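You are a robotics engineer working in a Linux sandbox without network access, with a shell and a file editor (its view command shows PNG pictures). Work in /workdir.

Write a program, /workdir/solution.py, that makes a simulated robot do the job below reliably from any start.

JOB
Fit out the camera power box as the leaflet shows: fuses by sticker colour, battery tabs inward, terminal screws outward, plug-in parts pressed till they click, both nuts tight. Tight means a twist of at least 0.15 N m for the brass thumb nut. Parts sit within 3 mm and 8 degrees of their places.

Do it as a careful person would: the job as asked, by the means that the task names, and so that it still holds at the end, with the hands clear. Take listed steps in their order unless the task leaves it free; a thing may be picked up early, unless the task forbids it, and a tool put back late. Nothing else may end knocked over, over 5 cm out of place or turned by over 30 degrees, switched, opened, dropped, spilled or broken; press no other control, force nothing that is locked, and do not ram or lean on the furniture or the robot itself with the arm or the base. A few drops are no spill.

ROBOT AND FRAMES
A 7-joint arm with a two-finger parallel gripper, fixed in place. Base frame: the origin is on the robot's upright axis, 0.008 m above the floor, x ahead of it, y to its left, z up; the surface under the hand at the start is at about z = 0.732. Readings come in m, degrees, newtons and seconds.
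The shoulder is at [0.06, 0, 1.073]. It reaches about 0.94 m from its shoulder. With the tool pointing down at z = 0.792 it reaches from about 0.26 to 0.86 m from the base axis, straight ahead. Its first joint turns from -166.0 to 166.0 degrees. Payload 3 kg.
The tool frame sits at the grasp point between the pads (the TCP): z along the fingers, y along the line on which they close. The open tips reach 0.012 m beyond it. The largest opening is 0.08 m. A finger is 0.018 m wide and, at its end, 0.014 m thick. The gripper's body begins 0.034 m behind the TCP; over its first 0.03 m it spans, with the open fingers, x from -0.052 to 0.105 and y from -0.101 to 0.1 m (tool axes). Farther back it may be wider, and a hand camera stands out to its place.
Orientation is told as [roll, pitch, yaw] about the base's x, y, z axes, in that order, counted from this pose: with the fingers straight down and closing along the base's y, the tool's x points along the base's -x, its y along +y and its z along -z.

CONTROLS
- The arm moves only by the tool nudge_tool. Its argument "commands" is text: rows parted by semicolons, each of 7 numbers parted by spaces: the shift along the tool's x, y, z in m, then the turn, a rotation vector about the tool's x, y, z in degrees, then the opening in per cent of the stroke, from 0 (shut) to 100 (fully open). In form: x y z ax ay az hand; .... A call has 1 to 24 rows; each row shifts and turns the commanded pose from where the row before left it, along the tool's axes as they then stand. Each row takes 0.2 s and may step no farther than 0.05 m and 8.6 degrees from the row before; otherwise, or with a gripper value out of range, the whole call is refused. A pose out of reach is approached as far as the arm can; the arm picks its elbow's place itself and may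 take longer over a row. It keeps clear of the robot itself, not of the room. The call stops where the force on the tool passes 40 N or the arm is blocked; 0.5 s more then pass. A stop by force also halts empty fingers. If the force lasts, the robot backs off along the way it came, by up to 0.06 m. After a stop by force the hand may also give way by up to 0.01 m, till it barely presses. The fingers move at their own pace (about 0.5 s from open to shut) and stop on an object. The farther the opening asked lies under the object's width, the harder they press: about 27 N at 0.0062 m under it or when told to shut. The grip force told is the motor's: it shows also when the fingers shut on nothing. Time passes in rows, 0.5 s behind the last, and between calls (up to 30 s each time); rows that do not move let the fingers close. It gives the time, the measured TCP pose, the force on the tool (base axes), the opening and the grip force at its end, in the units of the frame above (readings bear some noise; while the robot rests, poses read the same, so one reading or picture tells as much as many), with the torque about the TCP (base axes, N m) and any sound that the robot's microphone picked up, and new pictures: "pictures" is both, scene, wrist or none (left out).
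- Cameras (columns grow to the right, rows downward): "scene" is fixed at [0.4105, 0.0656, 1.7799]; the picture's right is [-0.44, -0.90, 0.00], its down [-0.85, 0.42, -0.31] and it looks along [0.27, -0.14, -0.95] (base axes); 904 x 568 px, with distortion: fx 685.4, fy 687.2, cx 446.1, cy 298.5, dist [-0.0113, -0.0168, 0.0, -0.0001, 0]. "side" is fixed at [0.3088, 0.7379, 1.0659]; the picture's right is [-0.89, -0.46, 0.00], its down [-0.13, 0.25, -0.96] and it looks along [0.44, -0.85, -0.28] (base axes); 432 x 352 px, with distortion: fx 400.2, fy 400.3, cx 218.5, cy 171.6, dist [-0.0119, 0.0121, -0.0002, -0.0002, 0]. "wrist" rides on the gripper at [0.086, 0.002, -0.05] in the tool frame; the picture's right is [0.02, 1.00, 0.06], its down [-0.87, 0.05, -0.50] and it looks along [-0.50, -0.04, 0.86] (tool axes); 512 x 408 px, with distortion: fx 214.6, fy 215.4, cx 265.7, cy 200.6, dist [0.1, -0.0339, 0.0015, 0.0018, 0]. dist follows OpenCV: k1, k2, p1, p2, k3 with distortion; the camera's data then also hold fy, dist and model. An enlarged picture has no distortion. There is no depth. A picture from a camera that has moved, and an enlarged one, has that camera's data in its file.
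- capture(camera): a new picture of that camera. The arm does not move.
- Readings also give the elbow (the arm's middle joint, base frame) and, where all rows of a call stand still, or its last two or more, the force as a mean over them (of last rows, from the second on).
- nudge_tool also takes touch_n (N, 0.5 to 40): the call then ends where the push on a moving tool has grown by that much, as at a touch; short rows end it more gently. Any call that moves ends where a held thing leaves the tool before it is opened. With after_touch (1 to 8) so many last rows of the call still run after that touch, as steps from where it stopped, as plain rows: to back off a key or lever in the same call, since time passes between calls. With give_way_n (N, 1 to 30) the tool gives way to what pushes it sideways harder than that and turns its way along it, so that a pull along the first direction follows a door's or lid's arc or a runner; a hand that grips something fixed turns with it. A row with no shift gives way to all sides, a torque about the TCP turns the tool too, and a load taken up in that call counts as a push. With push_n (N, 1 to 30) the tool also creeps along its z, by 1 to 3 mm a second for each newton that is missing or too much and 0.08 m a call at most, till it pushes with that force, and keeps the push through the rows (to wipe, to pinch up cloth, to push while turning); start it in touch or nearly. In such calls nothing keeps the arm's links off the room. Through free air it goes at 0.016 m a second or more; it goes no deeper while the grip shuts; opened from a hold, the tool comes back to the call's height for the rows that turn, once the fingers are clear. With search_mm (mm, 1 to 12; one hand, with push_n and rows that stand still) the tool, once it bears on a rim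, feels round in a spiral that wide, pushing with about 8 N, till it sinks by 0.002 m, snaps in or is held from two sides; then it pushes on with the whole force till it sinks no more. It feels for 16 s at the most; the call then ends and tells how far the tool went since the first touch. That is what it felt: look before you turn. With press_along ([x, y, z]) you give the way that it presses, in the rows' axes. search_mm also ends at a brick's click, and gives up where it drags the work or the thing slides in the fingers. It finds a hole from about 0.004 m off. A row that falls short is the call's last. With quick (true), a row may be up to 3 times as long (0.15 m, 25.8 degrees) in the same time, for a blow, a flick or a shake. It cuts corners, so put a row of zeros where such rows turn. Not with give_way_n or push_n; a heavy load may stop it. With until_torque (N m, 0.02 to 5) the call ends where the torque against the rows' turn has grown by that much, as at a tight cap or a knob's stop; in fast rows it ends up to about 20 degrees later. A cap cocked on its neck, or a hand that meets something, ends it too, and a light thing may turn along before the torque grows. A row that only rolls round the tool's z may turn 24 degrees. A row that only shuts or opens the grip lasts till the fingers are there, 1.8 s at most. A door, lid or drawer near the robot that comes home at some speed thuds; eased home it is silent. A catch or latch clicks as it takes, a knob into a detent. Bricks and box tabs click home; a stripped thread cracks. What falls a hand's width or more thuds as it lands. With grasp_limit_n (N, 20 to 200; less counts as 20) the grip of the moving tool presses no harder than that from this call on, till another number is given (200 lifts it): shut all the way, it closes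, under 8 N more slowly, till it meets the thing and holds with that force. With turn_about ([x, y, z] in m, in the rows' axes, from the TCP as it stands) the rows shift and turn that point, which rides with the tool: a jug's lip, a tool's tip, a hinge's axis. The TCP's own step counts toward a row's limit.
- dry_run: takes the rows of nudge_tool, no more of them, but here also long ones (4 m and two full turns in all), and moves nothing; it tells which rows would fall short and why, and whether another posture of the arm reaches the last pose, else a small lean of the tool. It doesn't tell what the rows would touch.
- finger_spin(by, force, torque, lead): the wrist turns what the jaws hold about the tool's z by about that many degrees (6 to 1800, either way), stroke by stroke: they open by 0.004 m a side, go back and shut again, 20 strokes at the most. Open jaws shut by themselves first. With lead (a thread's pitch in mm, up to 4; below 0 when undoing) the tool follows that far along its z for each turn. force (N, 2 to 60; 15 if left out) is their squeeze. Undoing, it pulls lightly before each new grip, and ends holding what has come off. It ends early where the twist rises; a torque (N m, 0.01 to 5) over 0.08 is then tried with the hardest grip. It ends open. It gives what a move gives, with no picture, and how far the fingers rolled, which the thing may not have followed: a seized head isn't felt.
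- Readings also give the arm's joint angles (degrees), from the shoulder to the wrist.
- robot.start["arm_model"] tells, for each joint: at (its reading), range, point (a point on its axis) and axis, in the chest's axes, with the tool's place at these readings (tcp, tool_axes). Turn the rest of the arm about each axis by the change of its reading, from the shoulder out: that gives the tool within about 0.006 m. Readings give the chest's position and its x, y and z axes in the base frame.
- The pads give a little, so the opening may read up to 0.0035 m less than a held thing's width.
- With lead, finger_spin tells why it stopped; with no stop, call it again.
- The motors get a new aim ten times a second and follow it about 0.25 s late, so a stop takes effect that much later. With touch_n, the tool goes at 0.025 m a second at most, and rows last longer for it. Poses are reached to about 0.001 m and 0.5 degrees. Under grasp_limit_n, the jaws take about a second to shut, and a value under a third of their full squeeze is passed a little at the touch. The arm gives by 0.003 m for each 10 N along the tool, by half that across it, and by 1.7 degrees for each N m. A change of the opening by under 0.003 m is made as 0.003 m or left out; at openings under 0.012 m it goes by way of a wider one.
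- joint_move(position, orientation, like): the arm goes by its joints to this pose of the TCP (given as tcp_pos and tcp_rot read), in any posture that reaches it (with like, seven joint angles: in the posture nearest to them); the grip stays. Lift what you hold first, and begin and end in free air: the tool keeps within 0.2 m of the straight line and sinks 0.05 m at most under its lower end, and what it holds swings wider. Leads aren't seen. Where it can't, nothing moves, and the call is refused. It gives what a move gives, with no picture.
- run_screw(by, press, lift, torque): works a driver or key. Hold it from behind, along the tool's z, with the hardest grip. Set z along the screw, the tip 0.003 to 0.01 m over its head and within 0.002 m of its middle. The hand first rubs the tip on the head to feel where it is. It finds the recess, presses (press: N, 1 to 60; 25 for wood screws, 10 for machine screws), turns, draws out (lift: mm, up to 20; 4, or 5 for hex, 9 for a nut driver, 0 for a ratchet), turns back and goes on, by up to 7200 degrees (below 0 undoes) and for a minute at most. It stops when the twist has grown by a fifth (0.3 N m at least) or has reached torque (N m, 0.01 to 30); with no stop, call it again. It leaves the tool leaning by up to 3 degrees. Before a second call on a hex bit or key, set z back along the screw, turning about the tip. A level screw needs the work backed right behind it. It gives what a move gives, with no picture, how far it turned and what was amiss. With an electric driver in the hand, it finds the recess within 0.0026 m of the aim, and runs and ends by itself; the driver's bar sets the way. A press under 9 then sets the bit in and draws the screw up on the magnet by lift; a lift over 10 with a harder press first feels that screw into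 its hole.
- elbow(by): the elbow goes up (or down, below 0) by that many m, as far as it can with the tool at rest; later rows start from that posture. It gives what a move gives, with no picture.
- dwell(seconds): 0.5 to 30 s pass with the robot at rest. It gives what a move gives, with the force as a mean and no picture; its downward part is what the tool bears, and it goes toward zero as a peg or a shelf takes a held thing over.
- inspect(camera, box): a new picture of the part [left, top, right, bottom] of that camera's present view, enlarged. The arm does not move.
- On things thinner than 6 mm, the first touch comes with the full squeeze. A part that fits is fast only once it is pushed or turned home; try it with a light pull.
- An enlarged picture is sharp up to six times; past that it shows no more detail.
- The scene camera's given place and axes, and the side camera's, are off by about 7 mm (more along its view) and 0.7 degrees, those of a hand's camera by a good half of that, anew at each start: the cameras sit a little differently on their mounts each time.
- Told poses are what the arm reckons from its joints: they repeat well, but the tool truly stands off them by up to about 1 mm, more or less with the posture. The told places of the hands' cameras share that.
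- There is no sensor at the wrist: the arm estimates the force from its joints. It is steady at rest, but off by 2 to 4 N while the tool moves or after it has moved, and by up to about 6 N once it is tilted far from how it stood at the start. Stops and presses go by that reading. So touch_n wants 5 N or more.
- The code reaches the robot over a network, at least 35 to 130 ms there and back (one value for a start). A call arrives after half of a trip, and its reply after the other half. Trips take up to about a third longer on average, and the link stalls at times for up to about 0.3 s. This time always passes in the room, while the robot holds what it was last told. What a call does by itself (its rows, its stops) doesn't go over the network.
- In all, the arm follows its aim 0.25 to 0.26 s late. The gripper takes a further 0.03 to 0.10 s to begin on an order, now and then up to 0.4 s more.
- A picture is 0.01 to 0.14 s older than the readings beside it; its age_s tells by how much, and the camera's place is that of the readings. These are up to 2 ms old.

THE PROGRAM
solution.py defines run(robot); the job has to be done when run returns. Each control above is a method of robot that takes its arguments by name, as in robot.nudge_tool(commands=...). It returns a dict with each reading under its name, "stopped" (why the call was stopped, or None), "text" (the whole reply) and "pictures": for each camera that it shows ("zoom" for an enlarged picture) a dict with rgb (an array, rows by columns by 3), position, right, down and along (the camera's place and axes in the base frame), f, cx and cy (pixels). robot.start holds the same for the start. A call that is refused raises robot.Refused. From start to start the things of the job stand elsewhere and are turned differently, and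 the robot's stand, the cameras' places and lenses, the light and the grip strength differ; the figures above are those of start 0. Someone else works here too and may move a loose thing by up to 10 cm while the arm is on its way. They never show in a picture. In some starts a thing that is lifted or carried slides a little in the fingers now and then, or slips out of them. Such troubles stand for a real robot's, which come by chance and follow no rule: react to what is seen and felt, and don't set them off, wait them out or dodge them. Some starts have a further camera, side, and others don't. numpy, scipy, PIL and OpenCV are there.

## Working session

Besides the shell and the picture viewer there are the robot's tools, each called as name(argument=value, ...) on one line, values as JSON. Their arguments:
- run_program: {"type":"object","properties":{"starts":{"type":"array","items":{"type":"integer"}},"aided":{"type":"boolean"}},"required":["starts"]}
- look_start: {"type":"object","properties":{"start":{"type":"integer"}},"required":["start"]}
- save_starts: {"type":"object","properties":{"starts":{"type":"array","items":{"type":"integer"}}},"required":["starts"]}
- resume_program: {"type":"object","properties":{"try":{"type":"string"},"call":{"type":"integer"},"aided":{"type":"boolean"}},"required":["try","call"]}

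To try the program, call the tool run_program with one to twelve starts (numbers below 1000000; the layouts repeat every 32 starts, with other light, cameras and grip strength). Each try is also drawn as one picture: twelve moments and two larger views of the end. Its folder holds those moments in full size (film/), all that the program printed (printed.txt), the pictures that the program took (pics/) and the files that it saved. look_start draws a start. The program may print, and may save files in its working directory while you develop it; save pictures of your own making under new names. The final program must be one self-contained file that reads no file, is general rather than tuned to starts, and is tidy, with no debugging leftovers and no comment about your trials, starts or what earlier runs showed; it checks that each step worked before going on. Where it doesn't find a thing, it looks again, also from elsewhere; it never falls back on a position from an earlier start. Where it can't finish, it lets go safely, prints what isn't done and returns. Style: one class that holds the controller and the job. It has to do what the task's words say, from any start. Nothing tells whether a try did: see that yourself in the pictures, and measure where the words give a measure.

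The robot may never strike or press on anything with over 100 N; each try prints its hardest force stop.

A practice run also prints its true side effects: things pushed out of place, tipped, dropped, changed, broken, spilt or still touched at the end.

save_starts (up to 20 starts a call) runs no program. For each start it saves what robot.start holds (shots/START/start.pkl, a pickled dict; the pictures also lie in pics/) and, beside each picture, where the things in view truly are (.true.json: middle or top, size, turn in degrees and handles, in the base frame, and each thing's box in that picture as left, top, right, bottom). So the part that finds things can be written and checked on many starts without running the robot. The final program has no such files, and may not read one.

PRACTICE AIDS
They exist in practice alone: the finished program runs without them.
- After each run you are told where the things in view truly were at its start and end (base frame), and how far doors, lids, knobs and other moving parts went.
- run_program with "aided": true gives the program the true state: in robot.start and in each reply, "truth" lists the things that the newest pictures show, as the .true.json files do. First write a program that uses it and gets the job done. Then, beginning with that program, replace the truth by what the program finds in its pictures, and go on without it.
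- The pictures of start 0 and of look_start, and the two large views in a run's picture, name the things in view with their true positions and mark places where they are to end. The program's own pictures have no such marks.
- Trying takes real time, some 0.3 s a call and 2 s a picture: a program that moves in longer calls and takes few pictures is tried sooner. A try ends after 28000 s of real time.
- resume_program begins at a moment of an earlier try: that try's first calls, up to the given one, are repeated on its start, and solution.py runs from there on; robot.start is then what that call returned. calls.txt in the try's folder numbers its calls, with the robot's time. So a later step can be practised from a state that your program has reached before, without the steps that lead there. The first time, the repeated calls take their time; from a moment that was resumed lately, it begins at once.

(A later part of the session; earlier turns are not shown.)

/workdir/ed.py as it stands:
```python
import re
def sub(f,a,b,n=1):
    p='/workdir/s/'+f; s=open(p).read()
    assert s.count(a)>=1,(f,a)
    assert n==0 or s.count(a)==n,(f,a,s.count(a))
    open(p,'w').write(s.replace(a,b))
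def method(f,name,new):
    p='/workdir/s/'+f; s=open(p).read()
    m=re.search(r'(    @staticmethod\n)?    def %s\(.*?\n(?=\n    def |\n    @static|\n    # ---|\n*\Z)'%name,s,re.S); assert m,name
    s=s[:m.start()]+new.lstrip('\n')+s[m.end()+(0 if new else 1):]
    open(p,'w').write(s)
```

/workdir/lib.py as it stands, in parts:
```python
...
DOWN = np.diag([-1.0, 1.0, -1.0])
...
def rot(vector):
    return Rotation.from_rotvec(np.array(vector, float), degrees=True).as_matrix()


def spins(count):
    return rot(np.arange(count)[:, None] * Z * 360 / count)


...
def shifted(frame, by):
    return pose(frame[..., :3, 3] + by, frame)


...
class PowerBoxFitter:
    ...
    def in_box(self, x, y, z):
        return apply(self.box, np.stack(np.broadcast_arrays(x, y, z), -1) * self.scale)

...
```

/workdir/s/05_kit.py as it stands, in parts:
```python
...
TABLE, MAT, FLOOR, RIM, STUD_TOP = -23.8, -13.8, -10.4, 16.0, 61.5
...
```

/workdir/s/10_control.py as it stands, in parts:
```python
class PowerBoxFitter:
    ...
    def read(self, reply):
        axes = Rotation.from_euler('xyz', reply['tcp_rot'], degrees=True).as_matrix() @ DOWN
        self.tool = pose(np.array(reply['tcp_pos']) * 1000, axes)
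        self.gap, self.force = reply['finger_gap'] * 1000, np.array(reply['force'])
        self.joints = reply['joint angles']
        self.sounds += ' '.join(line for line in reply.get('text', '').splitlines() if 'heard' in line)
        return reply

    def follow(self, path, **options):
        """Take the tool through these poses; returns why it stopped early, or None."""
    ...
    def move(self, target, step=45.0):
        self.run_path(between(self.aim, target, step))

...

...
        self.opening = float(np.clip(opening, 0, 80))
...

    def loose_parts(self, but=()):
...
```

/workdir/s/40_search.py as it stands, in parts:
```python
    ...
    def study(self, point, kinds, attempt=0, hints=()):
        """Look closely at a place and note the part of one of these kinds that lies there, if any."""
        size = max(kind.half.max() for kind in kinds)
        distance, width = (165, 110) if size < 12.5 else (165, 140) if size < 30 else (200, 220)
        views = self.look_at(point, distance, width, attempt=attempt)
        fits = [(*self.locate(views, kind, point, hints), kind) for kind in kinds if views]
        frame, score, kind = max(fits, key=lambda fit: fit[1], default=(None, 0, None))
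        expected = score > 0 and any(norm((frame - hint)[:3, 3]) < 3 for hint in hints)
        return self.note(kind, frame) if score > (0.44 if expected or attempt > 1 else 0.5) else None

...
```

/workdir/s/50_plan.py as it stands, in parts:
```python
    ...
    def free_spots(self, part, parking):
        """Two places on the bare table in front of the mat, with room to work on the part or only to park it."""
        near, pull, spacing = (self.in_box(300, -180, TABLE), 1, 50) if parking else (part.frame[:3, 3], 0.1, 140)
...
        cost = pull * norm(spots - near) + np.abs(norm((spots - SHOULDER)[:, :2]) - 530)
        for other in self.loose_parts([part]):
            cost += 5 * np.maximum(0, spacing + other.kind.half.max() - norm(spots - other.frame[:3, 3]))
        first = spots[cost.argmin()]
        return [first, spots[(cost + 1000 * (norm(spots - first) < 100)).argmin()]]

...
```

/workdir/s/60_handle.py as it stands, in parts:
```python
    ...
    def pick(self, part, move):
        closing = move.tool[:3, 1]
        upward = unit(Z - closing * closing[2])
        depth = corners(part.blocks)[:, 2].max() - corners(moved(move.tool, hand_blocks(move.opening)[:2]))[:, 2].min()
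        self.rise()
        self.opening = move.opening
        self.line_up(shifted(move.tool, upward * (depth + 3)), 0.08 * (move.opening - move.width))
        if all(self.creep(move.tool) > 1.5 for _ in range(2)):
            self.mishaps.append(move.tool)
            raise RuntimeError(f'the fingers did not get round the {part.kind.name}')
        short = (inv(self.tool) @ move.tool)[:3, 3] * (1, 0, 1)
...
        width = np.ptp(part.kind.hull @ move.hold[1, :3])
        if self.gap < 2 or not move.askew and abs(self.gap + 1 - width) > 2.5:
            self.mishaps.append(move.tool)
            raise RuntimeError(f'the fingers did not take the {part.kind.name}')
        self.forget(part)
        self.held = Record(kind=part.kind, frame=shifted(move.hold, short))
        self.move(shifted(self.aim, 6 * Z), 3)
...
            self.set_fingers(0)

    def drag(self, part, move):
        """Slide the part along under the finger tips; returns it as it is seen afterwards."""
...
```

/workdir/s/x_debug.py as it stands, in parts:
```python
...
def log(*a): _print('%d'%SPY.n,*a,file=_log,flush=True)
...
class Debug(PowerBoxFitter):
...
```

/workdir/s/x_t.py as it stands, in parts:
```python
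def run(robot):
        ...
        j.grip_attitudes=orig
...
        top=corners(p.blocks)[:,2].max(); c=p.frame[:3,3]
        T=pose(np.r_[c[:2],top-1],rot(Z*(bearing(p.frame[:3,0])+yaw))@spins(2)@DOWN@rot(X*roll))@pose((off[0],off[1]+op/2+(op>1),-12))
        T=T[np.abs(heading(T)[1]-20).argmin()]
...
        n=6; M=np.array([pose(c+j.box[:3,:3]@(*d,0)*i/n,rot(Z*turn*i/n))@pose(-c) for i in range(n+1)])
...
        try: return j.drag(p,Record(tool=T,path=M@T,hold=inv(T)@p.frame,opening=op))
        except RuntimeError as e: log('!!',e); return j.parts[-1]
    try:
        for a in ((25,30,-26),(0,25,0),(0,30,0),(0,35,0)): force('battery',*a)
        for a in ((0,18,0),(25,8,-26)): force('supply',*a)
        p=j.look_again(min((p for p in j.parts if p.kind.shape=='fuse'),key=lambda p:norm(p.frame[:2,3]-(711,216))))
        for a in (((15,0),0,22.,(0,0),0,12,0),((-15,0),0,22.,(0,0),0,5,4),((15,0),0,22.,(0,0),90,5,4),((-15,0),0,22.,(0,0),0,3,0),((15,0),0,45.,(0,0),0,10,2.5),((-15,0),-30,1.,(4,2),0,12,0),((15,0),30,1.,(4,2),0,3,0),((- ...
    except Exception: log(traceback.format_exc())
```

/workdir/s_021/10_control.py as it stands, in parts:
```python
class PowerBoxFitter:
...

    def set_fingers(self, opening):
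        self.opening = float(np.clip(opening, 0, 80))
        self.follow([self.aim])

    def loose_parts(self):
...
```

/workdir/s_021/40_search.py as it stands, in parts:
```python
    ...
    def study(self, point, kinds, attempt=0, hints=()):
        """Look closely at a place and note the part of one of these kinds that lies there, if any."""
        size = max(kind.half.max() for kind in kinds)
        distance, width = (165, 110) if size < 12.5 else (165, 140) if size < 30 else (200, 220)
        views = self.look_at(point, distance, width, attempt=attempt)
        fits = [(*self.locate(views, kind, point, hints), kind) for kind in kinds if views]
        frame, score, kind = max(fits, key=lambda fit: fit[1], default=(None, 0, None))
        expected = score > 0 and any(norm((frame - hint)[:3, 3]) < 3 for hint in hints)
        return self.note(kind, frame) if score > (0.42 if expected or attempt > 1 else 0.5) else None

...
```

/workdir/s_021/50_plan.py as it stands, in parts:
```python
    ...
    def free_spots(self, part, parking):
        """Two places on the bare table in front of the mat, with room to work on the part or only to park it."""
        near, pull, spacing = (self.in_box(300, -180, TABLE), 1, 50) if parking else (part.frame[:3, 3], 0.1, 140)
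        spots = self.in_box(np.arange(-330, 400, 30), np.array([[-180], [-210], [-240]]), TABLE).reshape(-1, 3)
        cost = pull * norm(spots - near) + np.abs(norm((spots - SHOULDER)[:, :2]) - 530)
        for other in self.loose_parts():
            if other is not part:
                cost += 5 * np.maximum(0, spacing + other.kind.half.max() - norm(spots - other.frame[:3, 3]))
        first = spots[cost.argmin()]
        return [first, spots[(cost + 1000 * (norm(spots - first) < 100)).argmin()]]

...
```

```bash
cd /workdir && python - <<'E'
from ed import *
sub('40_search.py',"(0.42 if expected","(0.44 if expected")
sub('10_control.py',"""    def set_fingers(self, opening):
        self.opening = float(np.clip(opening, 0, 80))
        self.follow([self.aim])
""","""    def set_fingers(self, opening, gently=False):
        self.opening = float(np.clip(opening, 0, 80))
        self.follow([self.aim], grasp_limit_n=20 if gently else 200)
""")
sub('60_handle.py',"""        self.set_fingers(0)
        width =""","""        self.set_fingers(0, gently=move.askew)
        width =""")
sub('60_handle.py',"""        self.move(shifted(self.aim, 6 * Z), 3)

    def drag""","""        self.move(shifted(self.aim, 6 * Z), 3)
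        if move.askew:
            self.move(shifted(self.aim, 10 * Z), 5)
            self.set_fingers(0)

    def drag""")
sub('50_plan.py',"""        spots = self.in_box(np.arange(-330, 400, 30), np.array([[-180], [-210], [-240]]), TABLE).reshape(-1, 3)
""","""        rows = np.array([[-180], [-210], [-240]]) - 30 * part.kind.large
        spots = self.in_box(np.arange(-330, 400, 30), rows, TABLE).reshape(-1, 3)
""")
sub('x_t.py',"def drag(p,d,turn,op,off,yaw):","def drag(p,d,turn,op,off,yaw,n,roll):")
sub('x_t.py',"@spins(2)@DOWN)@pose","@spins(2)@DOWN@rot(X*roll))@pose")
sub('x_t.py',"        n=6; M=","        f0=Debug.follow; N=n; j.follow=lambda path,**o: f0(j,path,**(dict(o,push_n=N) if 'push_n' in o else o))\n        n=6; M=")
sub('x_t.py',"log('DRAG',d,turn,op,off,yaw)","log('DRAG',d,turn,op,off,yaw,N,roll)")
import re
s=open('s/x_t.py').read()
s=re.sub(r"for a in \(\(\(0,15\).*: p=drag","""for a in (((15,0),0,22.,(0,0),0,12,0),((-15,0),0,22.,(0,0),0,5,4),((15,0),0,22.,(0,0),90,5,4),((-15,0),0,22.,(0,0),0,3,0),((15,0),0,45.,(0,0),0,10,2.5),((-15,0),-30,1.,(4,2),0,12,0),((15,0),30,1.,(4,2),0,3,0),((-15,0),-30,1.,(8,4),90,12,0),((15,0),30,1.,(8,4),90,5,0),((-15,0),0,1.,(0,7),0,12,0),((15,0),0,1.,(0,7),0,5,0)): p=drag""",s)
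s=s.replace("((0,35,0),(25,30,-26),(0,25,40))","((25,30,-26),(0,25,0),(0,30,0),(0,35,0))").replace("((33,13,-26),(0,18,0))","((0,18,0),(25,8,-26))")
open('s/x_t.py','w').write(s)
E
./mk s/x_t.py
```

```text
1744 solution.py
```

resume_program(try="025_start12", call=144)

```text
start 12: the program ran to its end; ended at 634 s after 242 calls; force stops 1, the hardest at 40 N; side effects: none; picture: runs/032_start12/film.png
truly, at the start (base frame, m): stand-by battery middle [0.726, -0.437, 0.777], turned -106.0 degrees; battery strap middle [0.659, -0.42, 0.763], turned -90.0 degrees; orange fuse middle [0.669, 0.18, 0.762], turned -90.0 degrees; terminal block middle [0.566, 0.21, 0.758], turned 164.0 degrees; purple fuse middle [0.65, 0.267, 0.753], turned -108.0 degrees; terminal block middle [0.535, 0.142, 0.758], turned 84.0 degrees; red fuse middle [0.67, 0.106, 0.762], turned -90.0 degrees; terminal block middle [0.643, 0.149, 0.758], turned -19.0 degrees; red fuse middle [0.67, 0.069, 0.762], turned -90.0 degrees; terminal block middle [0.546, 0.106, 0.758], turned 116.0 degrees; orange fuse middle [0.711, 0.216, 0.753], turned 150.0 degrees; terminal block middle [0.5, 0.175, 0.748], turned 69.0 degrees; purple fuse middle [0.703, 0.114, 0.753], turned -111.0 degrees; terminal block middle [0.605, 0.276, 0.758], turned 42.0 degrees; relay middle [0.617, -0.332, 0.765], turned -74.0 degrees; supply module middle [0.784, 0.154, 0.766], turned -2.0 degrees
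truly, at the end (base frame, m): stand-by battery middle [0.394, -0.413, 0.767], turned -53.0 degrees; battery strap middle [0.657, -0.43, 0.763], turned -89.0 degrees; orange fuse middle [0.661, 0.17, 0.761], turned -89.0 degrees; terminal block middle [0.557, 0.199, 0.758], turned 164.0 degrees; purple fuse middle [0.641, 0.257, 0.753], turned -107.0 degrees; terminal block middle [0.527, 0.13, 0.758], turned 85.0 degrees; red fuse middle [0.662, 0.096, 0.761], turned -89.0 degrees; terminal block middle [0.634, 0.138, 0.758], turned -18.0 degrees; red fuse middle [0.663, 0.059, 0.761], turned -89.0 degrees; terminal block middle [0.539, 0.095, 0.758], turned 117.0 degrees; orange fuse middle [0.701, 0.208, 0.753], turned 154.0 degrees; terminal block middle [0.5, 0.175, 0.748], turned 69.0 degrees; purple fuse middle [0.695, 0.104, 0.753], turned -110.0 degrees; terminal block middle [0.595, 0.265, 0.758], turned 43.0 degrees; relay middle [0.615, -0.343, 0.765], turned -74.0 degrees; supply module middle [0.603, -0.04, 0.793], turned -16.0 degrees
```

```bash
cd /workdir && cat $(ls -d runs/* | tail -1)/log.txt | sed 's/  */ /g' | cut -c1-150
```

```text
149 study [347. 76. 11.] battery 0.64 up [0.0, 0.0, 1.0] moved [-0.4 -0.3 -0.2] 0
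149 MOVE battery [347. 76. 11.] table* PARK t-26/r-30>t-19/r0 cy o4,7 [ 330. -270. 2.] t=227
156 >> stopped in row 1: the force on the tool passed its limit at 40 N (the readings are from after the stop); the commanded pose is now the measured
158 gap 0.0 for 73.1 short [ 0.5 -0.2 24.3] [-3.2 -2.9 0.7]
158 !! the battery slipped out of the fingers
159 search
168 study [348. 90. 15.] battery 0.60 up [-0.0, 0.0, 1.0]
179 search end, missing []
183 study [350. 90. 11.] battery 0.67 up [-0.0, 0.0, 1.0] moved [ 0.3 0. -0. ] 0
183 MOVE battery [350. 90. 11.] table* PARK t0/r25>t-0/r0 cy o8,8 [ 330. -270. 2.] t=287
203 study [ 330. -270. 14.] battery 0.75 up [0.0, 0.0, 1.0] moved [ 5.2 -6.4 -13. ] 0
207 study [ 335. -276. 1.] battery 0.75 up [-0.0, -0.0, 1.0] moved [-0.1 0.1 -0.1] 0
207 MOVE battery [ 335. -276. 1.] table* PARK t0/r-30>t0/r-0 cy o5,8 [ 330. -270. 2.] t=330
226 study [ 329. -270. 15.] battery 0.75 up [0.0, -0.0, 1.0] moved [ -5.7 7.7 -13.7] 1
230 study [ 324. -262. 1.] battery 0.75 up [0.0, 0.0, 1.0] moved [ 0. 0.2 -0.3] 0
230 MOVE battery [ 324. -262. 1.] table* PARK t-0/r-35>t-0/r0 cy o5,8 [ 330. -270. 2.] t=363
248 study [ 330. -269. 20.] battery 0.75 up [0.0, -0.0, 1.0] moved [-10.3 12.7 -18.3] 0
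253 study [-244. 138. 1.] supply 0.69 up [0.0, -0.0, 1.0] moved [-0.2 0.2 -0.1] 0
253 MOVE supply [-244. 139. 0.] table* PARK t-0/r18>t-0/r-0 cy o9,9 [ 120. -210. -9.] t=403
261 >> stopped in row 16: the held thing left the tool; the commanded pose is now the measured one
261 !! the supply slipped out of the fingers
261 search
272 study [-80. 182. 8.] supply 0.00 
277 study [-64. -36. 21.] supply 0.57 up [0.17, 0.05, 0.98]
285 search end, missing []
289 study [-62. -38. 28.] supply 0.55 up [-0.17, -0.05, 0.98] moved [-0.1 0.1 -0. ] 0
289 none supply 25 8 -26
293 study [-306. 69. -12.] orange fuse 0.83 up [-0.0, -1.0, -0.0] moved [ 0. -0.2 0.2] 0
293 DRAG (15, 0) 0 22.0 (0, 0) 0 12 0
302 study [-304. 70. -10.] orange fuse 0.83 up [0.0, 1.0, -0.0] moved [ 3.1 -6. -1.6] 1
302 DRAG (-15, 0) 0 22.0 (0, 0) 0 5 4
304 !! the hand met something on its way down
304 DRAG (15, 0) 0 22.0 (0, 0) 90 5 4
316 study [-285. 64. -13.] orange fuse 0.65 up [1.0, 0.01, 0.04] moved [-6.6 -5.1 7.4] 90
316 DRAG (-15, 0) 0 22.0 (0, 0) 0 3 0
324 study [-306. 58. -5.] orange fuse 0.81 up [0.0, 1.0, -0.0] moved [ 3.4 4.8 -6.7] 90
324 DRAG (15, 0) 0 45.0 (0, 0) 0 10 2.5
333 study [-303. 64. -10.] orange fuse 0.83 up [0.0, 1.0, -0.0] moved [ 8.4 -4.3 -0.8] 1
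333 DRAG (-15, 0) -30 1.0 (4, 2) 0 12 0
342 study [-306. 63. -10.] orange fuse 0.80 up [0.0, 1.0, -0.0] moved [-1.3 -1.1 -1.6] 1
342 DRAG (15, 0) 30 1.0 (4, 2) 0 3 0
350 study [-293. 61. -10.] orange fuse 0.85 up [-0.0, -1.0, -0.0] moved [-3. -2.7 -2. ] 3
350 DRAG (-15, 0) -30 1.0 (8, 4) 90 12 0
359 study [-309. 60. -11.] orange fuse 0.79 up [-0.01, -1.0, 0.07] moved [-1.9 -1.8 -1. ] 3
359 DRAG (15, 0) 30 1.0 (8, 4) 90 5 0
367 study [-297. 58. -11.] orange fuse 0.84 up [0.0, -1.0, 0.0] moved [-2.8 -1.9 -1. ] 5
367 DRAG (-15, 0) 0 1.0 (0, 7) 0 12 0
376 study [-310. 59. -11.] orange fuse 0.82 up [0.0, 1.0, -0.0] moved [-0.7 -1.1 -1. ] 1
376 DRAG (15, 0) 0 1.0 (0, 7) 0 5 0
386 study [-297. 59. -10.] orange fuse 0.83 up [-0.0, -1.0, -0.0] moved [-0.3 -1.2 -1.1] 0
```

```bash
cd /workdir && ls && wc -l s/*.py && cat mk && cat s/00_head.py s/05_kit.py s/10_control.py
```

```text
a.txt
b.txt
dev.py
ed.py
f1.py
f10.py
f11.py
f12.py
f2.py
f3.py
f4.py
f5.py
f6.py
f7.py
f8.py
f9.py
fits.pkl
g1.py
g10.py
g11.py
g2.py
g3.py
g4.py
g5.py
g6.py
g7.py
g8.py
g9.py
geo.py
geo0.pkl
h1.py
h2.py
h3.py
h4.py
h5.py
h6.py
i1.py
i2.py
i3.py
i4.py
i5.py
i6.py
i7.py
last.py
lib.py
log.txt
m1.py
mk
n1.py
n2.py
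n3.py
n4.py
n5.py
n6.py
n7.py
n8.py
n9.py
old
pics
runs
s
s_021
sheet.py
shots
solution.py
src
start0
t.png
t2.png
v
   372 s/00_head.py
   150 s/05_kit.py
   188 s/10_control.py
   122 s/20_box.py
   139 s/30_parts.py
   111 s/40_search.py
   225 s/50_plan.py
   132 s/60_handle.py
   182 s/80_job.py
     3 s/99_tail.py
    93 s/x_debug.py
    53 s/x_gather.py
    17 s/x_hand.py
    13 s/x_spy.py
    30 s/x_t.py
  1830 total
#!/bin/bash
cd /workdir
if [ "$1" = final ]; then cat s/[0-9]*.py > solution.py; else cat s/[0-8]*.py s/x_debug.py $@ > solution.py; fi
python -c "import ast;ast.parse(open('solution.py').read())" && wc -l solution.py
"""Fits out the camera power box.

Lengths are in mm, angles in degrees, and poses are 4 x 4 matrices in the base frame.
The box frame has its origin in the middle of the sticker row on top of the board, x to the
right and y to the back. Sizes are nominal; the kit's true scale is measured at run time.
"""
import itertools
from collections import Counter
from types import SimpleNamespace as Record

import cv2
import numpy as np
from scipy import ndimage
from scipy.optimize import least_squares
from scipy.spatial import cKDTree
from scipy.spatial.transform import Rotation

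X, Y, Z = np.eye(3)
DOWN = np.diag([-1.0, 1.0, -1.0])
SHOULDER = np.array([60.0, 0.0, 1073.0])
FULL_STRETCH = 719.0
CORNERS = np.array(list(itertools.product((-1.0, 1.0), repeat=3)))
PAD = np.array([(x, 0, z) for x in np.linspace(-8.25, 8.25, 16) for z in np.linspace(-6.5, 11.5, 17)])

# The least gap that a plan leaves round each of the hand's blocks.
MARGINS = (0.5, 0.5, 1, 1, 1, 2, 1.2, 4, 1)


# ------------------------------------------------------------------------------ geometry

def norm(v):
    return np.linalg.norm(v, axis=-1)


def unit(v):
    return v / np.maximum(norm(v), 1e-9)[..., None]


def rot(vector):
    return Rotation.from_rotvec(np.array(vector, float), degrees=True).as_matrix()


def spins(count):
    return rot(np.arange(count)[:, None] * Z * 360 / count)


def rotvec(matrix):
    return Rotation.from_matrix(np.array(matrix[..., :3, :3])).as_rotvec(degrees=True)


def angle(a, b):
    return np.degrees(np.arccos(np.clip(np.sum(unit(a) * unit(b), -1), -1, 1)))


def bearing(v):
    return np.degrees(np.arctan2(v[..., 1], v[..., 0]))


def swing(a, b):
    """The rotation vector of the shortest turn from direction a to direction b."""
    return unit(np.cross(a, b)) * angle(a, b)[..., None]


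def pose(place=(0, 0, 0), axes=np.eye(3)):
    place = np.asarray(place, float)
    result = np.zeros(np.broadcast_shapes(place.shape[:-1], axes.shape[:-2]) + (4, 4))
    result[..., :3, :3], result[..., :3, 3], result[..., 3, 3] = axes[..., :3, :3], place, 1
    return result


def inv(frame):
    return np.linalg.inv(frame)


def apply(frame, points):
    return np.asarray(points, float) @ frame[:3, :3].T + frame[:3, 3]


def shifted(frame, by):
    return pose(frame[..., :3, 3] + by, frame)


def upmost(frames):
    """Of a pose's six axis directions, the one that points highest."""
    axes = frames[..., :3, :3].swapaxes(-1, -2)
    axis = np.take_along_axis(axes, np.abs(axes[..., 2]).argmax(-1)[..., None, None], -2)[..., 0, :]
    return axis * np.sign(axis[..., 2:])


def levelled(frames):
    return pose(frames[..., :3, 3], rot(swing(upmost(frames), Z)) @ frames[..., :3, :3])


def tool_axes(yaw, tilt=0.0, roll=0.0):
    """Fingers down, camera toward -x at yaw 0; a positive tilt raises the camera."""
    return rot(Z * yaw) @ DOWN @ rot(Y * tilt) @ rot(X * roll)


def heading(frame):
    """A tool pose's lean, and its yaw counted within the range of the last joint."""
    lean = swing(-Z, frame[..., :3, 2])
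    yaw = bearing(-np.einsum('...ij,...j->...i', rot(-lean), frame[..., :3, 0]))
    lowest = bearing(frame[..., :3, 3] - SHOULDER) - 135
    return lean, (yaw - lowest) % 360 + lowest


def between(start, end, step=45.0, turn=8.0):
    """Tool poses on the straight way from start to end."""
    (lean0, yaw0), (lean1, yaw1) = heading(start), heading(end)
    shift = end[:3, 3] - start[:3, 3]
    turning = np.hypot(yaw1 - yaw0, 1.3 * norm(lean1 - lean0))
    count = int(np.ceil(max(1, norm(shift) / step, turning / turn)))
    while True:
        t = np.linspace(0, 1, count + 1)[:, None]
        axes = rot(lean0 + t * (lean1 - lean0)) @ rot(Z * (yaw0 + t * (yaw1 - yaw0))) @ DOWN
        if norm(rotvec(inv(axes[:-1]) @ axes[1:])).max() < 1.05 * turn:
            return pose(start[:3, 3] + t * shift, axes)[1:]
        count += 1


def reachable(frames, stretch=710.0, passing=False):
    """Whether the arm takes these tool poses: with its elbow up, unless it is only passing through.

    stretch is how far the wrist may be from the shoulder.
    """
    along = frames[..., :3, 2]
    flange = frames[..., :3, 3] - 207 * along - SHOULDER
    outward = forearm = unit(flange * (1, 1, 0))
    upright = angle(along, -Z) < 7
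    for _ in range(4):
        leading = np.where(upright[..., None], outward, forearm)
        offset = unit(leading - along * np.sum(leading * along, -1)[..., None])
        wrist = flange - 88 * offset
        span = norm(wrist)
        bend = np.arccos(np.clip((span ** 2 + 392.8 ** 2 - 326.6 ** 2) / (2 * span * 392.8), -1, 1))
        slope = (np.arcsin(wrist[..., 2] / span) - bend - np.radians(12.1))[..., None]
        forearm = unit(wrist * (1, 1, 0)) * np.cos(slope) + Z * np.sin(slope)
    last_joint = bearing(-np.einsum('...ji,...j->...i', frames[..., :3, :3], offset))
    in_range = np.abs((last_joint + 135) % 360 - 180) < 155
    bent = (angle(forearm, along) > np.where(span > 680, 7, 18)) & (np.sum(offset * outward, -1) > 0.1)
    return (span < stretch) & (passing | (norm(wrist[..., :2]) > 170) & in_range & (upright | bent))


def cheapest_way(cost, final, start):
    """The cells on the cheapest way through a 3-D grid, given the cost of entering each cell and of ending there."""
    steps = np.array(list(itertools.product((-1, 0, 1), repeat=3)))
    total = final
    for _ in range(max(cost.shape)):
        total = np.minimum(total, ndimage.grey_erosion(total + cost, structure=-norm(steps).reshape(3, 3, 3)))
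    way = [start]
    while total[way[-1]] < final[way[-1]]:
        cells = np.clip(way[-1] + steps, 0, np.array(cost.shape) - 1)
        way.append(tuple(cells[np.argmin((total + cost)[tuple(cells.T)] + norm(steps))]))
    return tuple(np.transpose(way))


# A set of blocks is an array (n, 3, 5): three axes, the centre and the half sizes of each.

def block(x, y, width, depth, bottom, top):
    centre, half = (x, y, (top + bottom) / 2), (width / 2, depth / 2, (top - bottom) / 2)
    return np.column_stack([np.eye(3), centre, half])[None]


def frame_blocks(x, y, width, depth, bottom, top, wall):
    """The four walls of a socket or tray with these outer sizes."""
    return join([block(x + s * (width - wall) / 2, y, wall, depth, bottom, top) for s in (-1, 1)]
                + [block(x, y + s * (depth - wall) / 2, width, wall, bottom, top) for s in (-1, 1)])


def join(sets):
    return np.concatenate([np.zeros((0, 3, 5))] + list(sets))


def scaled(blocks, scale):
    return blocks * (1, 1, 1, scale, scale)


def moved(frames, blocks):
    """The blocks carried by one pose, or by each of several."""
    frames = frames[..., None, :, :]
    result = frames[..., :3, :3] @ blocks
    result[..., 3] += frames[..., :3, 3]
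    result[..., 4] = blocks[..., 4]
    return result


def corners(blocks):
    points = np.einsum('nij,cj,nj->nci', blocks[..., :3], CORNERS, blocks[..., 4]) + blocks[:, None, :, 3]
    return points.reshape(-1, 3)


def bounds(blocks):
    reach = np.einsum('nij,nj->in', np.abs(blocks[..., :3]), blocks[..., 4])
    return np.ascontiguousarray(blocks[..., 3].T - reach), np.ascontiguousarray(blocks[..., 3].T + reach)


def clearance(bodies, obstacles, enough=10.0):
    """The gap from each block in bodies to the nearest obstacle, negative where they overlap."""
    flat = bodies.reshape(-1, 3, 5)
    result = np.full(len(flat), enough)
    (low, high), (bottom, top) = bounds(flat), bounds(obstacles)
    bottom, top = bottom.T - enough, top.T + enough
    nearby = ((low.min(1, initial=1e9) < top) & (high.max(1, initial=-1e9) > bottom)).all(1)
    for other, start, end in zip(obstacles[nearby], bottom[nearby, :, None], top[nearby, :, None]):
        near = np.flatnonzero(((low < end) & (high > start)).all(0))
        centre, half, size = (flat[near, :, 3] - other[:, 3]) @ other[:, :3], flat[near, :, 4], other[:, 4]
        axes = flat[near, :, :3].swapaxes(1, 2) @ other[:, :3]
        gap = (np.abs(centre) - size - np.einsum('nk,nki->ni', half, np.abs(axes))).max(1)
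        close = gap < result[near]
        if close.any():
            near, centre, half, axes, gap = near[close], centre[close], half[close], axes[close], gap[close]
            ways = np.concatenate([axes] + [unit(np.cross(axes, e + 1e-5)) for e in np.eye(3)], 1)
            extent = np.einsum('nwk,nk->nw', np.abs(ways @ axes.swapaxes(1, 2)), half) + np.abs(ways) @ size
            gap = np.maximum(gap, (np.abs(np.einsum('nwi,ni->nw', ways, centre)) - extent).max(1))
            result[near] = np.minimum(result[near], gap)
    return result.reshape(bodies.shape[:-2])


def hidden(points, eye, blocks):
    """Whether a block stands between each point and the eye."""
    start = np.einsum('bij,pbi->pbj', blocks[..., :3], points[:, None] - blocks[..., 3])
    way = np.einsum('bij,pi->pbj', blocks[..., :3], eye - points) + 1e-9
    reach = np.sign(way) * (blocks[..., 4] - 0.05)
    enter, leave = ((-reach - start) / way).max(-1), ((reach - start) / way).min(-1)
    return ((enter < leave) & (leave > 0) & (enter < 1)).any(-1)


def hand_blocks(opening):
    """The gripper in the tool frame: finger tips, finger stems, body, bracket, wrist and camera."""
    tips = [block(0, s * (opening / 2 + 7), 17.5, 14, -7, 12) for s in (-1, 1)]
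    stems = [block(0, s * (opening / 2 + 16), 21, 22, -34, -9) for s in (-1, 1)]
    body = [block(0, 0, 44, 196, -50, -34), block(0, 0, 62, 204, -105, -50), block(-40, 0, 24, 32, -88, -45),
            block(0, 0, 110, 110, -260, -105), moved(pose((90.5, 0, -66.5), rot(Y * -34)), block(0, 0, 27, 40, -14, 14))]
    return join(tips + stems + body)


# A set of edges is an array (n, 4, 3): a point, the edge's direction and the normals of its two faces.

def rectangle(x, y, width, depth):
    return np.array([(-1, -1), (1, -1), (1, 1), (-1, 1)]) * (width / 2, depth / 2) + (x, y)


def circle(x, y, radius, count=24):
    turn = np.arange(count) * 2 * np.pi / count
    return np.column_stack([np.cos(turn), np.sin(turn)]) * radius / np.cos(np.pi / count) + (x, y)


def line_edges(start, end, normals, spacing):
    count = max(1, round(norm(end - start) / spacing))
    return np.array([[start + (end - start) * (i + 0.7) / (count + 0.4), unit(end - start), *normals]
                     for i in range(count)])


def outline_edges(outline, height, spacing, face=Z):
    points = np.column_stack([outline, np.full(len(outline), float(height))])
    return np.concatenate([line_edges(a, b, (face, unit(np.cross(b - a, Z))), spacing)
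                           for a, b in zip(points, np.roll(points, -1, 0))])


def flank_edges(radius, bottom, top, count):
    """Lines along a cylinder's side, which show only where they form its outline."""
    return np.concatenate([line_edges(np.array([radius, 0, bottom]), np.array([radius, 0, top]),
                                      rot([Z * 180 / count, Z * -180 / count]) @ X, 3) @ turn for turn in spins(count)])


def block_edges(blocks, spacing):
    edges = []
    for centre, half in zip(blocks[..., 3], blocks[..., 4]):
        for (a, b, c), i, j in itertools.product(((X, Y, Z), (Y, Z, X), (Z, X, Y)), (-1, 1), (-1, 1)):
            if half @ a > 1:
                middle = centre + (i * b + j * c) * half
                edges.append(line_edges(middle - a * half, middle + a * half, (i * b, j * c), spacing))
    return np.concatenate(edges)


# ------------------------------------------------------------------------------ pictures

def project(view, points):
    local = apply(inv(view.eye), points)
    return local[..., :2] / np.maximum(local[..., 2:], 1) * view.f + view.centre


def rays(view, pixels):
    flat = (np.asarray(pixels, float) - view.centre) / view.f
    return unit(np.concatenate([flat, np.ones_like(flat[..., :1])], -1) @ view.eye[:3, :3].T)


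def on_level(view, pixels, height):
    way = rays(view, pixels)
    return view.eye[:3, 3] + way * (height - view.eye[2, 3]) / np.minimum(way[..., 2:], -0.05)


def in_picture(view, pixels, margin=3):
    return ((pixels > margin) & (pixels < np.array(view.rgb.shape[1::-1]) - 1 - margin)).all(-1)


def sample(image, pixels):
    pixels = np.clip(np.rint(pixels), 0, np.array(image.shape[1::-1]) - 1).astype(int)
    return image[pixels[..., 1], pixels[..., 0]]


def silhouette(view, blocks, margin=0.0):
    mask = np.zeros(view.rgb.shape[:2], np.uint8)
    for outline in project(view, corners(blocks + (0, 0, 0, 0, margin))).clip(-9000, 9000).reshape(-1, 8, 2):
        cv2.fillConvexPoly(mask, cv2.convexHull(np.rint(outline).astype(np.int32)), 1)
    return mask > 0


def blobs(view, mask, height):
    """The patches of a mask, measured as if they lay at this height."""
    found = []
    for contour in cv2.findContours(mask.astype(np.uint8), cv2.RETR_LIST, cv2.CHAIN_APPROX_SIMPLE)[0]:
        if cv2.contourArea(contour, oriented=True) <= -12:
            hull = on_level(view, cv2.convexHull(contour)[:, 0], height)[:, :2].astype(np.float32)
            moments = cv2.moments(hull)
            centre = np.array([moments['m10'] / moments['m00'], moments['m01'] / moments['m00'], height])
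            found.append(Record(centre=centre, area=moments['m00'], hull=hull, sides=sorted(cv2.minAreaRect(hull)[1]),
                                whole=in_picture(view, contour[:, 0], 1).all()))
    return found


def edge_keys(pixels, normals, weight):
    """Search keys that bring edges together which are near each other and run alike."""
    twice = 2 * np.arctan2(normals[:, 1], normals[:, 0])
    return np.column_stack([pixels, weight * np.cos(twice), weight * np.sin(twice)])


def find_edges(view):
    """Index the picture's edge points, leaving out grain, soft shadows and small dots."""
    def direction(tensor, blur):
        xx, xy, yy = cv2.split(cv2.GaussianBlur(tensor, (0, 0), blur))
        return np.arctan2(2 * xy, xx - yy) / 2, np.hypot(2 * xy, xx - yy) / (xx + yy + 1e-6)

    image = cv2.GaussianBlur(view.rgb.astype(np.float32), (0, 0), 0.9)
< truncated lines 427-533 >
...l', float, (4, 4)), ('hold', float, (4, 4)), ('width', float), ('opening', float),
                 ('lever', float), ('merit', float)])
FLIPS = rot([(0, 0, 0), (0, 0, 180), (180, 0, 0), (0, 180, 0)])
CUBE_TURNS = Rotation.create_group('O').as_matrix()


def without(parts, others):
    return [part for part in parts if all(part is not other for other in others)]


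def part_kind(name, colour, scale, blocks, alike, turns=FLIPS, marks=(), edges=None, details=()):
    """A part, upright about the middle of its first block.

    turns leave that block as it is, alike leave the whole part as it is, and marks (colour, point,
    normal) tell the turns apart.
    """
    blocks = join(blocks)
    spacing = blocks[0, :, 4].max() / 3.5
    core = block_edges(blocks[:1], 1.7 * spacing) if edges is None else edges
    hull = corners(blocks) if edges is None else np.concatenate([edges, *details])[:, 0]
    edges = np.concatenate([block_edges(blocks, 0.7 * spacing) if edges is None else edges, *details])
    half = blocks[0, :, 4] * (0.5 if name == 'nut' else 0.75)
    spots = np.array([(corner * np.where(axis, blocks[0, :, 4], half), corner * axis)
                      for corner in CORNERS for axis in np.eye(3)])
    sizes = np.array([[scale], [1], [1], [1]])
    return Record(name=name, shape=name.split()[-1], colour=colour, blocks=scaled(blocks, scale), alike=pose(axes=alike),
                  turns=pose(axes=turns), core=core * sizes, edges=edges * sizes, spots=spots * sizes[:2],
                  marks=[(mark[0], np.array([mark[1:]], float) * sizes[:2]) for mark in marks],
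                  hull=hull * scale, half=blocks[0, :, 4] * scale, large=blocks[0, 0, 4] > 30)


def kit(scale):
    fuse = [block(0, 0, 17.9, 3.8, -6.25, 6.25), block(0, 0, 18.9, 4.8, 4.65, 6.25),
            block(-4.6, 0, 4.9, 0.7, -12.45, -6.25), block(4.6, 0, 4.9, 0.7, -12.45, -6.25)]
    holes = [outline_edges(circle(x, 0, 3.6, 8), 4 * s, 9, s * Z) for x in (-61, 61) for s in (-1, 1)]
    ends = [line_edges(np.array([72, -9, 4]), np.array([72, 9, 4]), (X, Z), 4) @ turn for turn in FLIPS]
    nut_rims = [outline_edges(circle(0, 0, 12), 5 * s, 9, s * Z) for s in (-1, 1)] + [flank_edges(12, -5, 5, 16)]
    nut_details = [outline_edges(circle(0, 0, radius, 12), z, 9, np.sign(z) * Z)
                   for radius, z in ((3.3, 5), (3.3, -10.5), (7, -10.5))] + [flank_edges(7, -10.5, -5, 12)]
    ports = [outline_edges(rectangle(x, 1.4, 4.5, 6.6), 7.45, 2.2) for x in (-3.8, 3.8)]
    screws = [outline_edges(circle(x, 0.6, 2.75, 8), 7.6, 9) @ rot(X * -90) for x in (-3.8, 3.8)]
    kinds = [
        part_kind('supply', 'grey', scale, [block(0, 0, 99.5, 50.4, -14.7, 14.7)], spins(2),
                  marks=[('ink', (x, y, 14.7), Z) for x in (-39, 0, 39) for y in (-13, 0, 13)]),
        part_kind('battery', 'black', scale, [block(0, 0, 96.4, 42.6, -25.8, 25.8)], spins(1),
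                  marks=[(colour, (s * x, -15, 25.8), Z) for colour, s in (('by red', -1), ('by blue', 1)) for x in (37, 42)]),
        part_kind('strap', 'grey', scale, [block(0, 0, 144, 19.5, -4, 4)], FLIPS, details=holes + ends),
        part_kind('nut', 'amber', scale, [block(0, 0, 23.4, 23.4, -5, 5), block(0, 0, 11, 11, -10.5, -5)], spins(12),
                  turns=FLIPS[::2], edges=np.concatenate(nut_rims), details=nut_details),
        part_kind('relay', 'amber', scale, [block(0, 0, 25.6, 25.6, -13.8, 13.8)], spins(4), turns=CUBE_TURNS,
                  marks=[('ink', turn @ (7.6, 0, 13.8), Z) for turn in spins(4)]),
        part_kind('terminal', 'green', scale, [block(0, 0, 15.2, 14.6, -7.35, 7.35), block(0, 0, 13.7, 7.5, -15.3, -7.35)],
                  spins(1), turns=CUBE_TURNS, details=ports + screws,
                  marks=[(colour, (x, s * 7.6, 0.6), s * Y) for colour, s in (('not green', -1), ('green', 1)) for x in (-3.8, 3.8)]),
    ] + [part_kind(f'{name} fuse', colour, scale, fuse, spins(2))
         for name, colour in (('orange', 'amber'), ('red', 'red'), ('purple', 'purple'))]
    return {kind.name: kind for kind in kinds}


def inner_points(kind, frames):
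    return (CORNERS * kind.half * (0.6, 0.4, 0.4)) @ frames[:, :3, :3].swapaxes(1, 2) + frames[:, None, :3, 3]


def fixture_blocks():
    """Table, mat, box, sockets, holders, studs and the strap's rails."""
    blocks = [block(0, 0, 3000, 2000, TABLE - 60, TABLE), block(*MAT_AREA, TABLE - 20, MAT),
              block(*BOX_AREA, TABLE, FLOOR), frame_blocks(*BOX_AREA, TABLE, RIM, 3.4),
              block(*BOARD, TABLE, 0)]
    blocks += [frame_blocks(x, y, width, depth, MAT, top, 3.2 if 'fuse' in name else 1.5)
               for name, sockets in SOCKETS.items() for x, y, width, depth, top in sockets]
    blocks += [join([block(x, y, 10, 10, FLOOR, 40.4), block(x, y, 6, 6, 40.4, STUD_TOP)]) for x, y in STUDS]
    blocks += [block(x, 7, 9, 46, MAT, MAT + 8) for x in (286, 376)]
    return join(blocks)


def keep_out_blocks():
    """Room for the leaflet, the bin, the wall and a shelf on it."""
    return join([moved(pose((30, 210, TABLE), rot(X * 60)), block(0, 160, 560, 320, -10, 0)),
                 block(668, 205, 400, 410, TABLE, 90), block(0, 450, 3000, 100, TABLE, 800),
                 block(0, 250, 3000, 500, 550, 800)])



class PowerBoxFitter:
    """The arm's controller and the job. A step that goes wrong raises RuntimeError and is tried anew."""

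    def __init__(self, robot):
        self.robot = robot
        self.sounds = ''
        self.read(robot.start)
        self.home, self.aim, self.opening = self.tool.copy(), self.tool.copy(), 80.0
        self.mount = inv(self.tool) @ self.camera_pose(robot.start['pictures']['wrist'])
        self.lens = robot.start['pictures']['wrist']
        self.mount_error = np.eye(4)
        self.box, self.scale = None, 0.97
        self.cast = np.zeros(3, np.float32)
        self.fixtures = self.keep_out = join([])
        self.kinds, self.stickers, self.groups, self.steps, self.parts = {}, [], [], [], []
        self.held, self.unsure = None, True
        self.mishaps = []

    # -------------------------------------------------------------------------- controller

    def read(self, reply):
        axes = Rotation.from_euler('xyz', reply['tcp_rot'], degrees=True).as_matrix() @ DOWN
        self.tool = pose(np.array(reply['tcp_pos']) * 1000, axes)
        self.gap, self.force = reply['finger_gap'] * 1000, np.array(reply['force'])
        self.joints = reply['joint angles']
        self.sounds += ' '.join(line for line in reply.get('text', '').splitlines() if 'heard' in line)
        return reply

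    def follow(self, path, **options):
        """Take the tool through these poses; returns why it stopped early, or None."""
        stopped = None
        for first in range(0, len(path), 24):
            poses = np.array([self.aim, *path[first:first + 24]])
            steps = inv(poses[:-1]) @ poses[1:]
            rows = np.column_stack([steps[:, :3, 3] / 1000, rotvec(steps), np.full(len(steps), self.opening / 0.8)])
            commands = '; '.join(' '.join(f'{value:.6f}' for value in row) for row in rows)
            stopped = self.read(self.robot.nudge_tool(commands=commands, **options))['stopped']
            self.aim = self.tool.copy() if stopped else poses[-1]
            if self.held and (self.gap < 1.5 or 'left the tool' in (stopped or '')):
                self.lose_hold()
            if stopped:
                break
        return stopped

    def note_lag(self):
        """Count from where the arm really is, so that the next move makes up for its lag."""
        lag = inv(self.aim) @ self.tool
        self.aim = self.aim @ pose(0.7 * lag[:3, 3], rot(0.4 * rotvec(lag)))

    def run_path(self, path):
        stopped = self.follow(path)
        if stopped:
            self.mishaps.append(path[-1])
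            raise RuntimeError(f'a move was {stopped}')
        self.note_lag()

    def move(self, target, step=45.0):
        self.run_path(between(self.aim, target, step))

    def creep(self, target, step=3.0, touch=7.0):
        """Move slowly till the target or a touch; returns the distance that is left."""
        self.follow(between(self.aim, target, step), touch_n=touch)
        return norm(target[:3, 3] - self.tool[:3, 3])

    def line_up(self, target, tolerance=0.3):
        """Come down through free air to a pose and stand right on it."""
        self.travel(target)
        if self.creep(target, 4.5) > 3:
            self.mishaps.append(target)
            raise RuntimeError('the hand met something on its way down')
        for _ in range(3):
            self.note_lag()
            if norm((self.tool - target)[:2, 3]) < tolerance and norm(rotvec(inv(target) @ self.tool)) < 1.5 * tolerance:
                return
            self.follow([target])

    def set_fingers(self, opening, gently=False):
        self.opening = float(np.clip(opening, 0, 80))
        self.follow([self.aim], grasp_limit_n=20 if gently else 200)

    def loose_parts(self, but=()):
        return [part for part in without(self.parts, but) if not part.fitted]

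    def obstacles(self, but=()):
        return join([self.fixtures] + [part.blocks for part in without(self.parts, but)])

    def headroom(self, tools):
        """How far the hand and its load are from all that is known, and from wherever a loose part could lie."""
        bodies = hand_blocks(max(self.gap, self.opening))
        if self.held:
            slid = shifted(self.held.frame, 6 * Z)
            bodies = join([bodies, *moved(np.array([self.held.frame, slid]), self.held.kind.blocks)])
        level = 780.0
        if self.box is not None:
            waiting = [np.ptp(step.kind.hull[:, 2]) for step in self.steps if not step.done]
            level = self.in_box(0, 0, MAT)[2] + max(waiting, default=0)
        obstacles = join([self.obstacles(), self.keep_out, block(0, 0, 4000, 4000, 0, level)])
        return clearance(moved(tools, bodies), obstacles, 12.0).min(-1)

    def above(self, tool):
        tools = shifted(tool, np.arange(0, 200, 3)[:, None] * Z)
        return tools[self.headroom(tools).argmax()]

    def route(self, start, end):
        """The corners of the lowest clear way between two clear poses."""
        middle = between(start, end, 8, 4)
        middle = middle[len(middle) // 2]
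        outward = (middle[:3, 3] - SHOULDER) * (1, 1, 0)
        middle = shifted(middle, unit(outward) * 560 - outward)
        routes = [[end]]
        low, high = sorted((start[2, 3], end[2, 3]))
        for height in (*(high + np.array([0, 15, 35, 60, 100, 150])), (low + high) / 2, low):
            first, via, last = (shifted(tool, Z * (height - tool[2, 3])) for tool in (start, middle, end))
            routes += [[first, last, end], [first, via, last, end]]
        for route in routes:
            tools = np.concatenate([between(a, b, 8, 4) for a, b in zip([start] + route, route)])
            if reachable(tools, FULL_STRETCH, passing=True)[len(tools) // 10:].all() and self.headroom(tools).min() > 8:
                return route
        raise RuntimeError('no clear way was found')

    def rise(self):
        clear = self.above(self.aim)
        if clear[2, 3] > self.aim[2, 3] + 1:
            self.move(clear, 12)

    def travel(self, target):
        """Rise clear of things and go to the target, or to the first clear pose above it."""
        start = self.above(self.aim)
        path = list(between(self.aim, start, 12))
        for corner in self.route(start, self.above(target)):
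            if not np.allclose(corner, path[-1]):
                path += [*between(path[-1], corner, 30 if corner[2, 3] < path[-1][2, 3] - 1 else 45), corner]
        self.run_path(path)

    # -------------------------------------------------------------------------- camera

    @staticmethod
    def camera_pose(picture):
        axes = np.column_stack([picture['right'], picture['down'], picture['along']])
        return pose(np.array(picture['position']) * 1000, Rotation.from_matrix(axes).as_matrix())

    def photograph(self, point, width):
        """An enlarged wrist picture that shows about this width around the point."""
        lens = self.lens
        local = apply(inv(self.tool @ self.mount @ self.mount_error), point)
        matrix = np.array([[lens['f'], 0, lens['cx']], [0, lens.get('fy', lens['f']), lens['cy']], [0, 0, 1]])
        distortion = np.array(lens.get('dist', np.zeros(5)), float)
        middle = cv2.projectPoints(local[None], np.zeros(3), np.zeros(3), matrix, distortion)[0].ravel()
        size = np.array(lens['rgb'].shape[1::-1], float)
        half = size / 2 * np.clip(width * lens['f'] / local[2] / size[0], 1 / 6, 0.95)
        middle = np.clip(middle, half, size - half)
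        window = [float(value) for value in (*(middle - half), *(middle + half))]
        picture = self.robot.inspect(camera='wrist', box=window)['pictures']['zoom']
        told = self.camera_pose(picture)
        return Record(rgb=np.asarray(picture['rgb']), f=picture['f'], centre=np.array([picture['cx'], picture['cy']]),
                      told=told, eye=told @ self.mount_error, fingers=moved(self.tool, hand_blocks(self.gap)[:4]))

    def viewpoint(self, point, distance, axes, sideways=0.0, forward=22.0):
        """The tool pose from which the camera sees the point clear of the fingers."""
        local = self.mount[:3, 3] + distance * rot(Y * -forward) @ rot(X * sideways) @ Z
        return pose(point - axes @ local, axes)

    def look_at(self, point, distance, width, sides=(-18, 18), attempt=0):
        """Pictures of the point from these sides; later attempts stand elsewhere."""
        ahead = bearing(point - SHOULDER) + (0, 70, -70, 170)[attempt % 4]
        choices = np.array([[self.viewpoint(point, distance + farther, tool_axes(ahead + yaw, tilt), side, forward)
                             for side in sides]
                            for tilt, forward, farther in ((5, 22, 0), (15, 22, 20), (0, 25, 5), (0, 35, 20), (0, 35, 60),
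                                                           (-10, 35, 35), (-20, 35, 60), (-30, 35, 110))
                            for yaw in (0, 35, -35, 70, -70, -170)])
        choices = choices[reachable(choices).all(1)]
        choices = choices[(self.headroom(choices) > 11).all(1)]
        if not len(choices):
            return []
        around, spots = self.obstacles(), point + CORNERS * (5, 5, 3) + 4 * Z
        blocked = [sum(hidden(spots, (tool @ self.mount)[:3, 3], around).sum() for tool in tools) + 0.3 * rank
                   for rank, tools in enumerate(choices)]
        views = []
        for tool in sorted(choices[np.argmin(blocked)], key=lambda tool: norm((tool - self.aim)[:3, 3])):
            self.travel(tool)
            if abs(self.joints[2]) > 25 and not views:
                self.read(self.robot.elbow(by=0.3))
                self.aim = self.tool.copy()
                self.move(tool)
            views.append(self.photograph(point, width))
        return views
```

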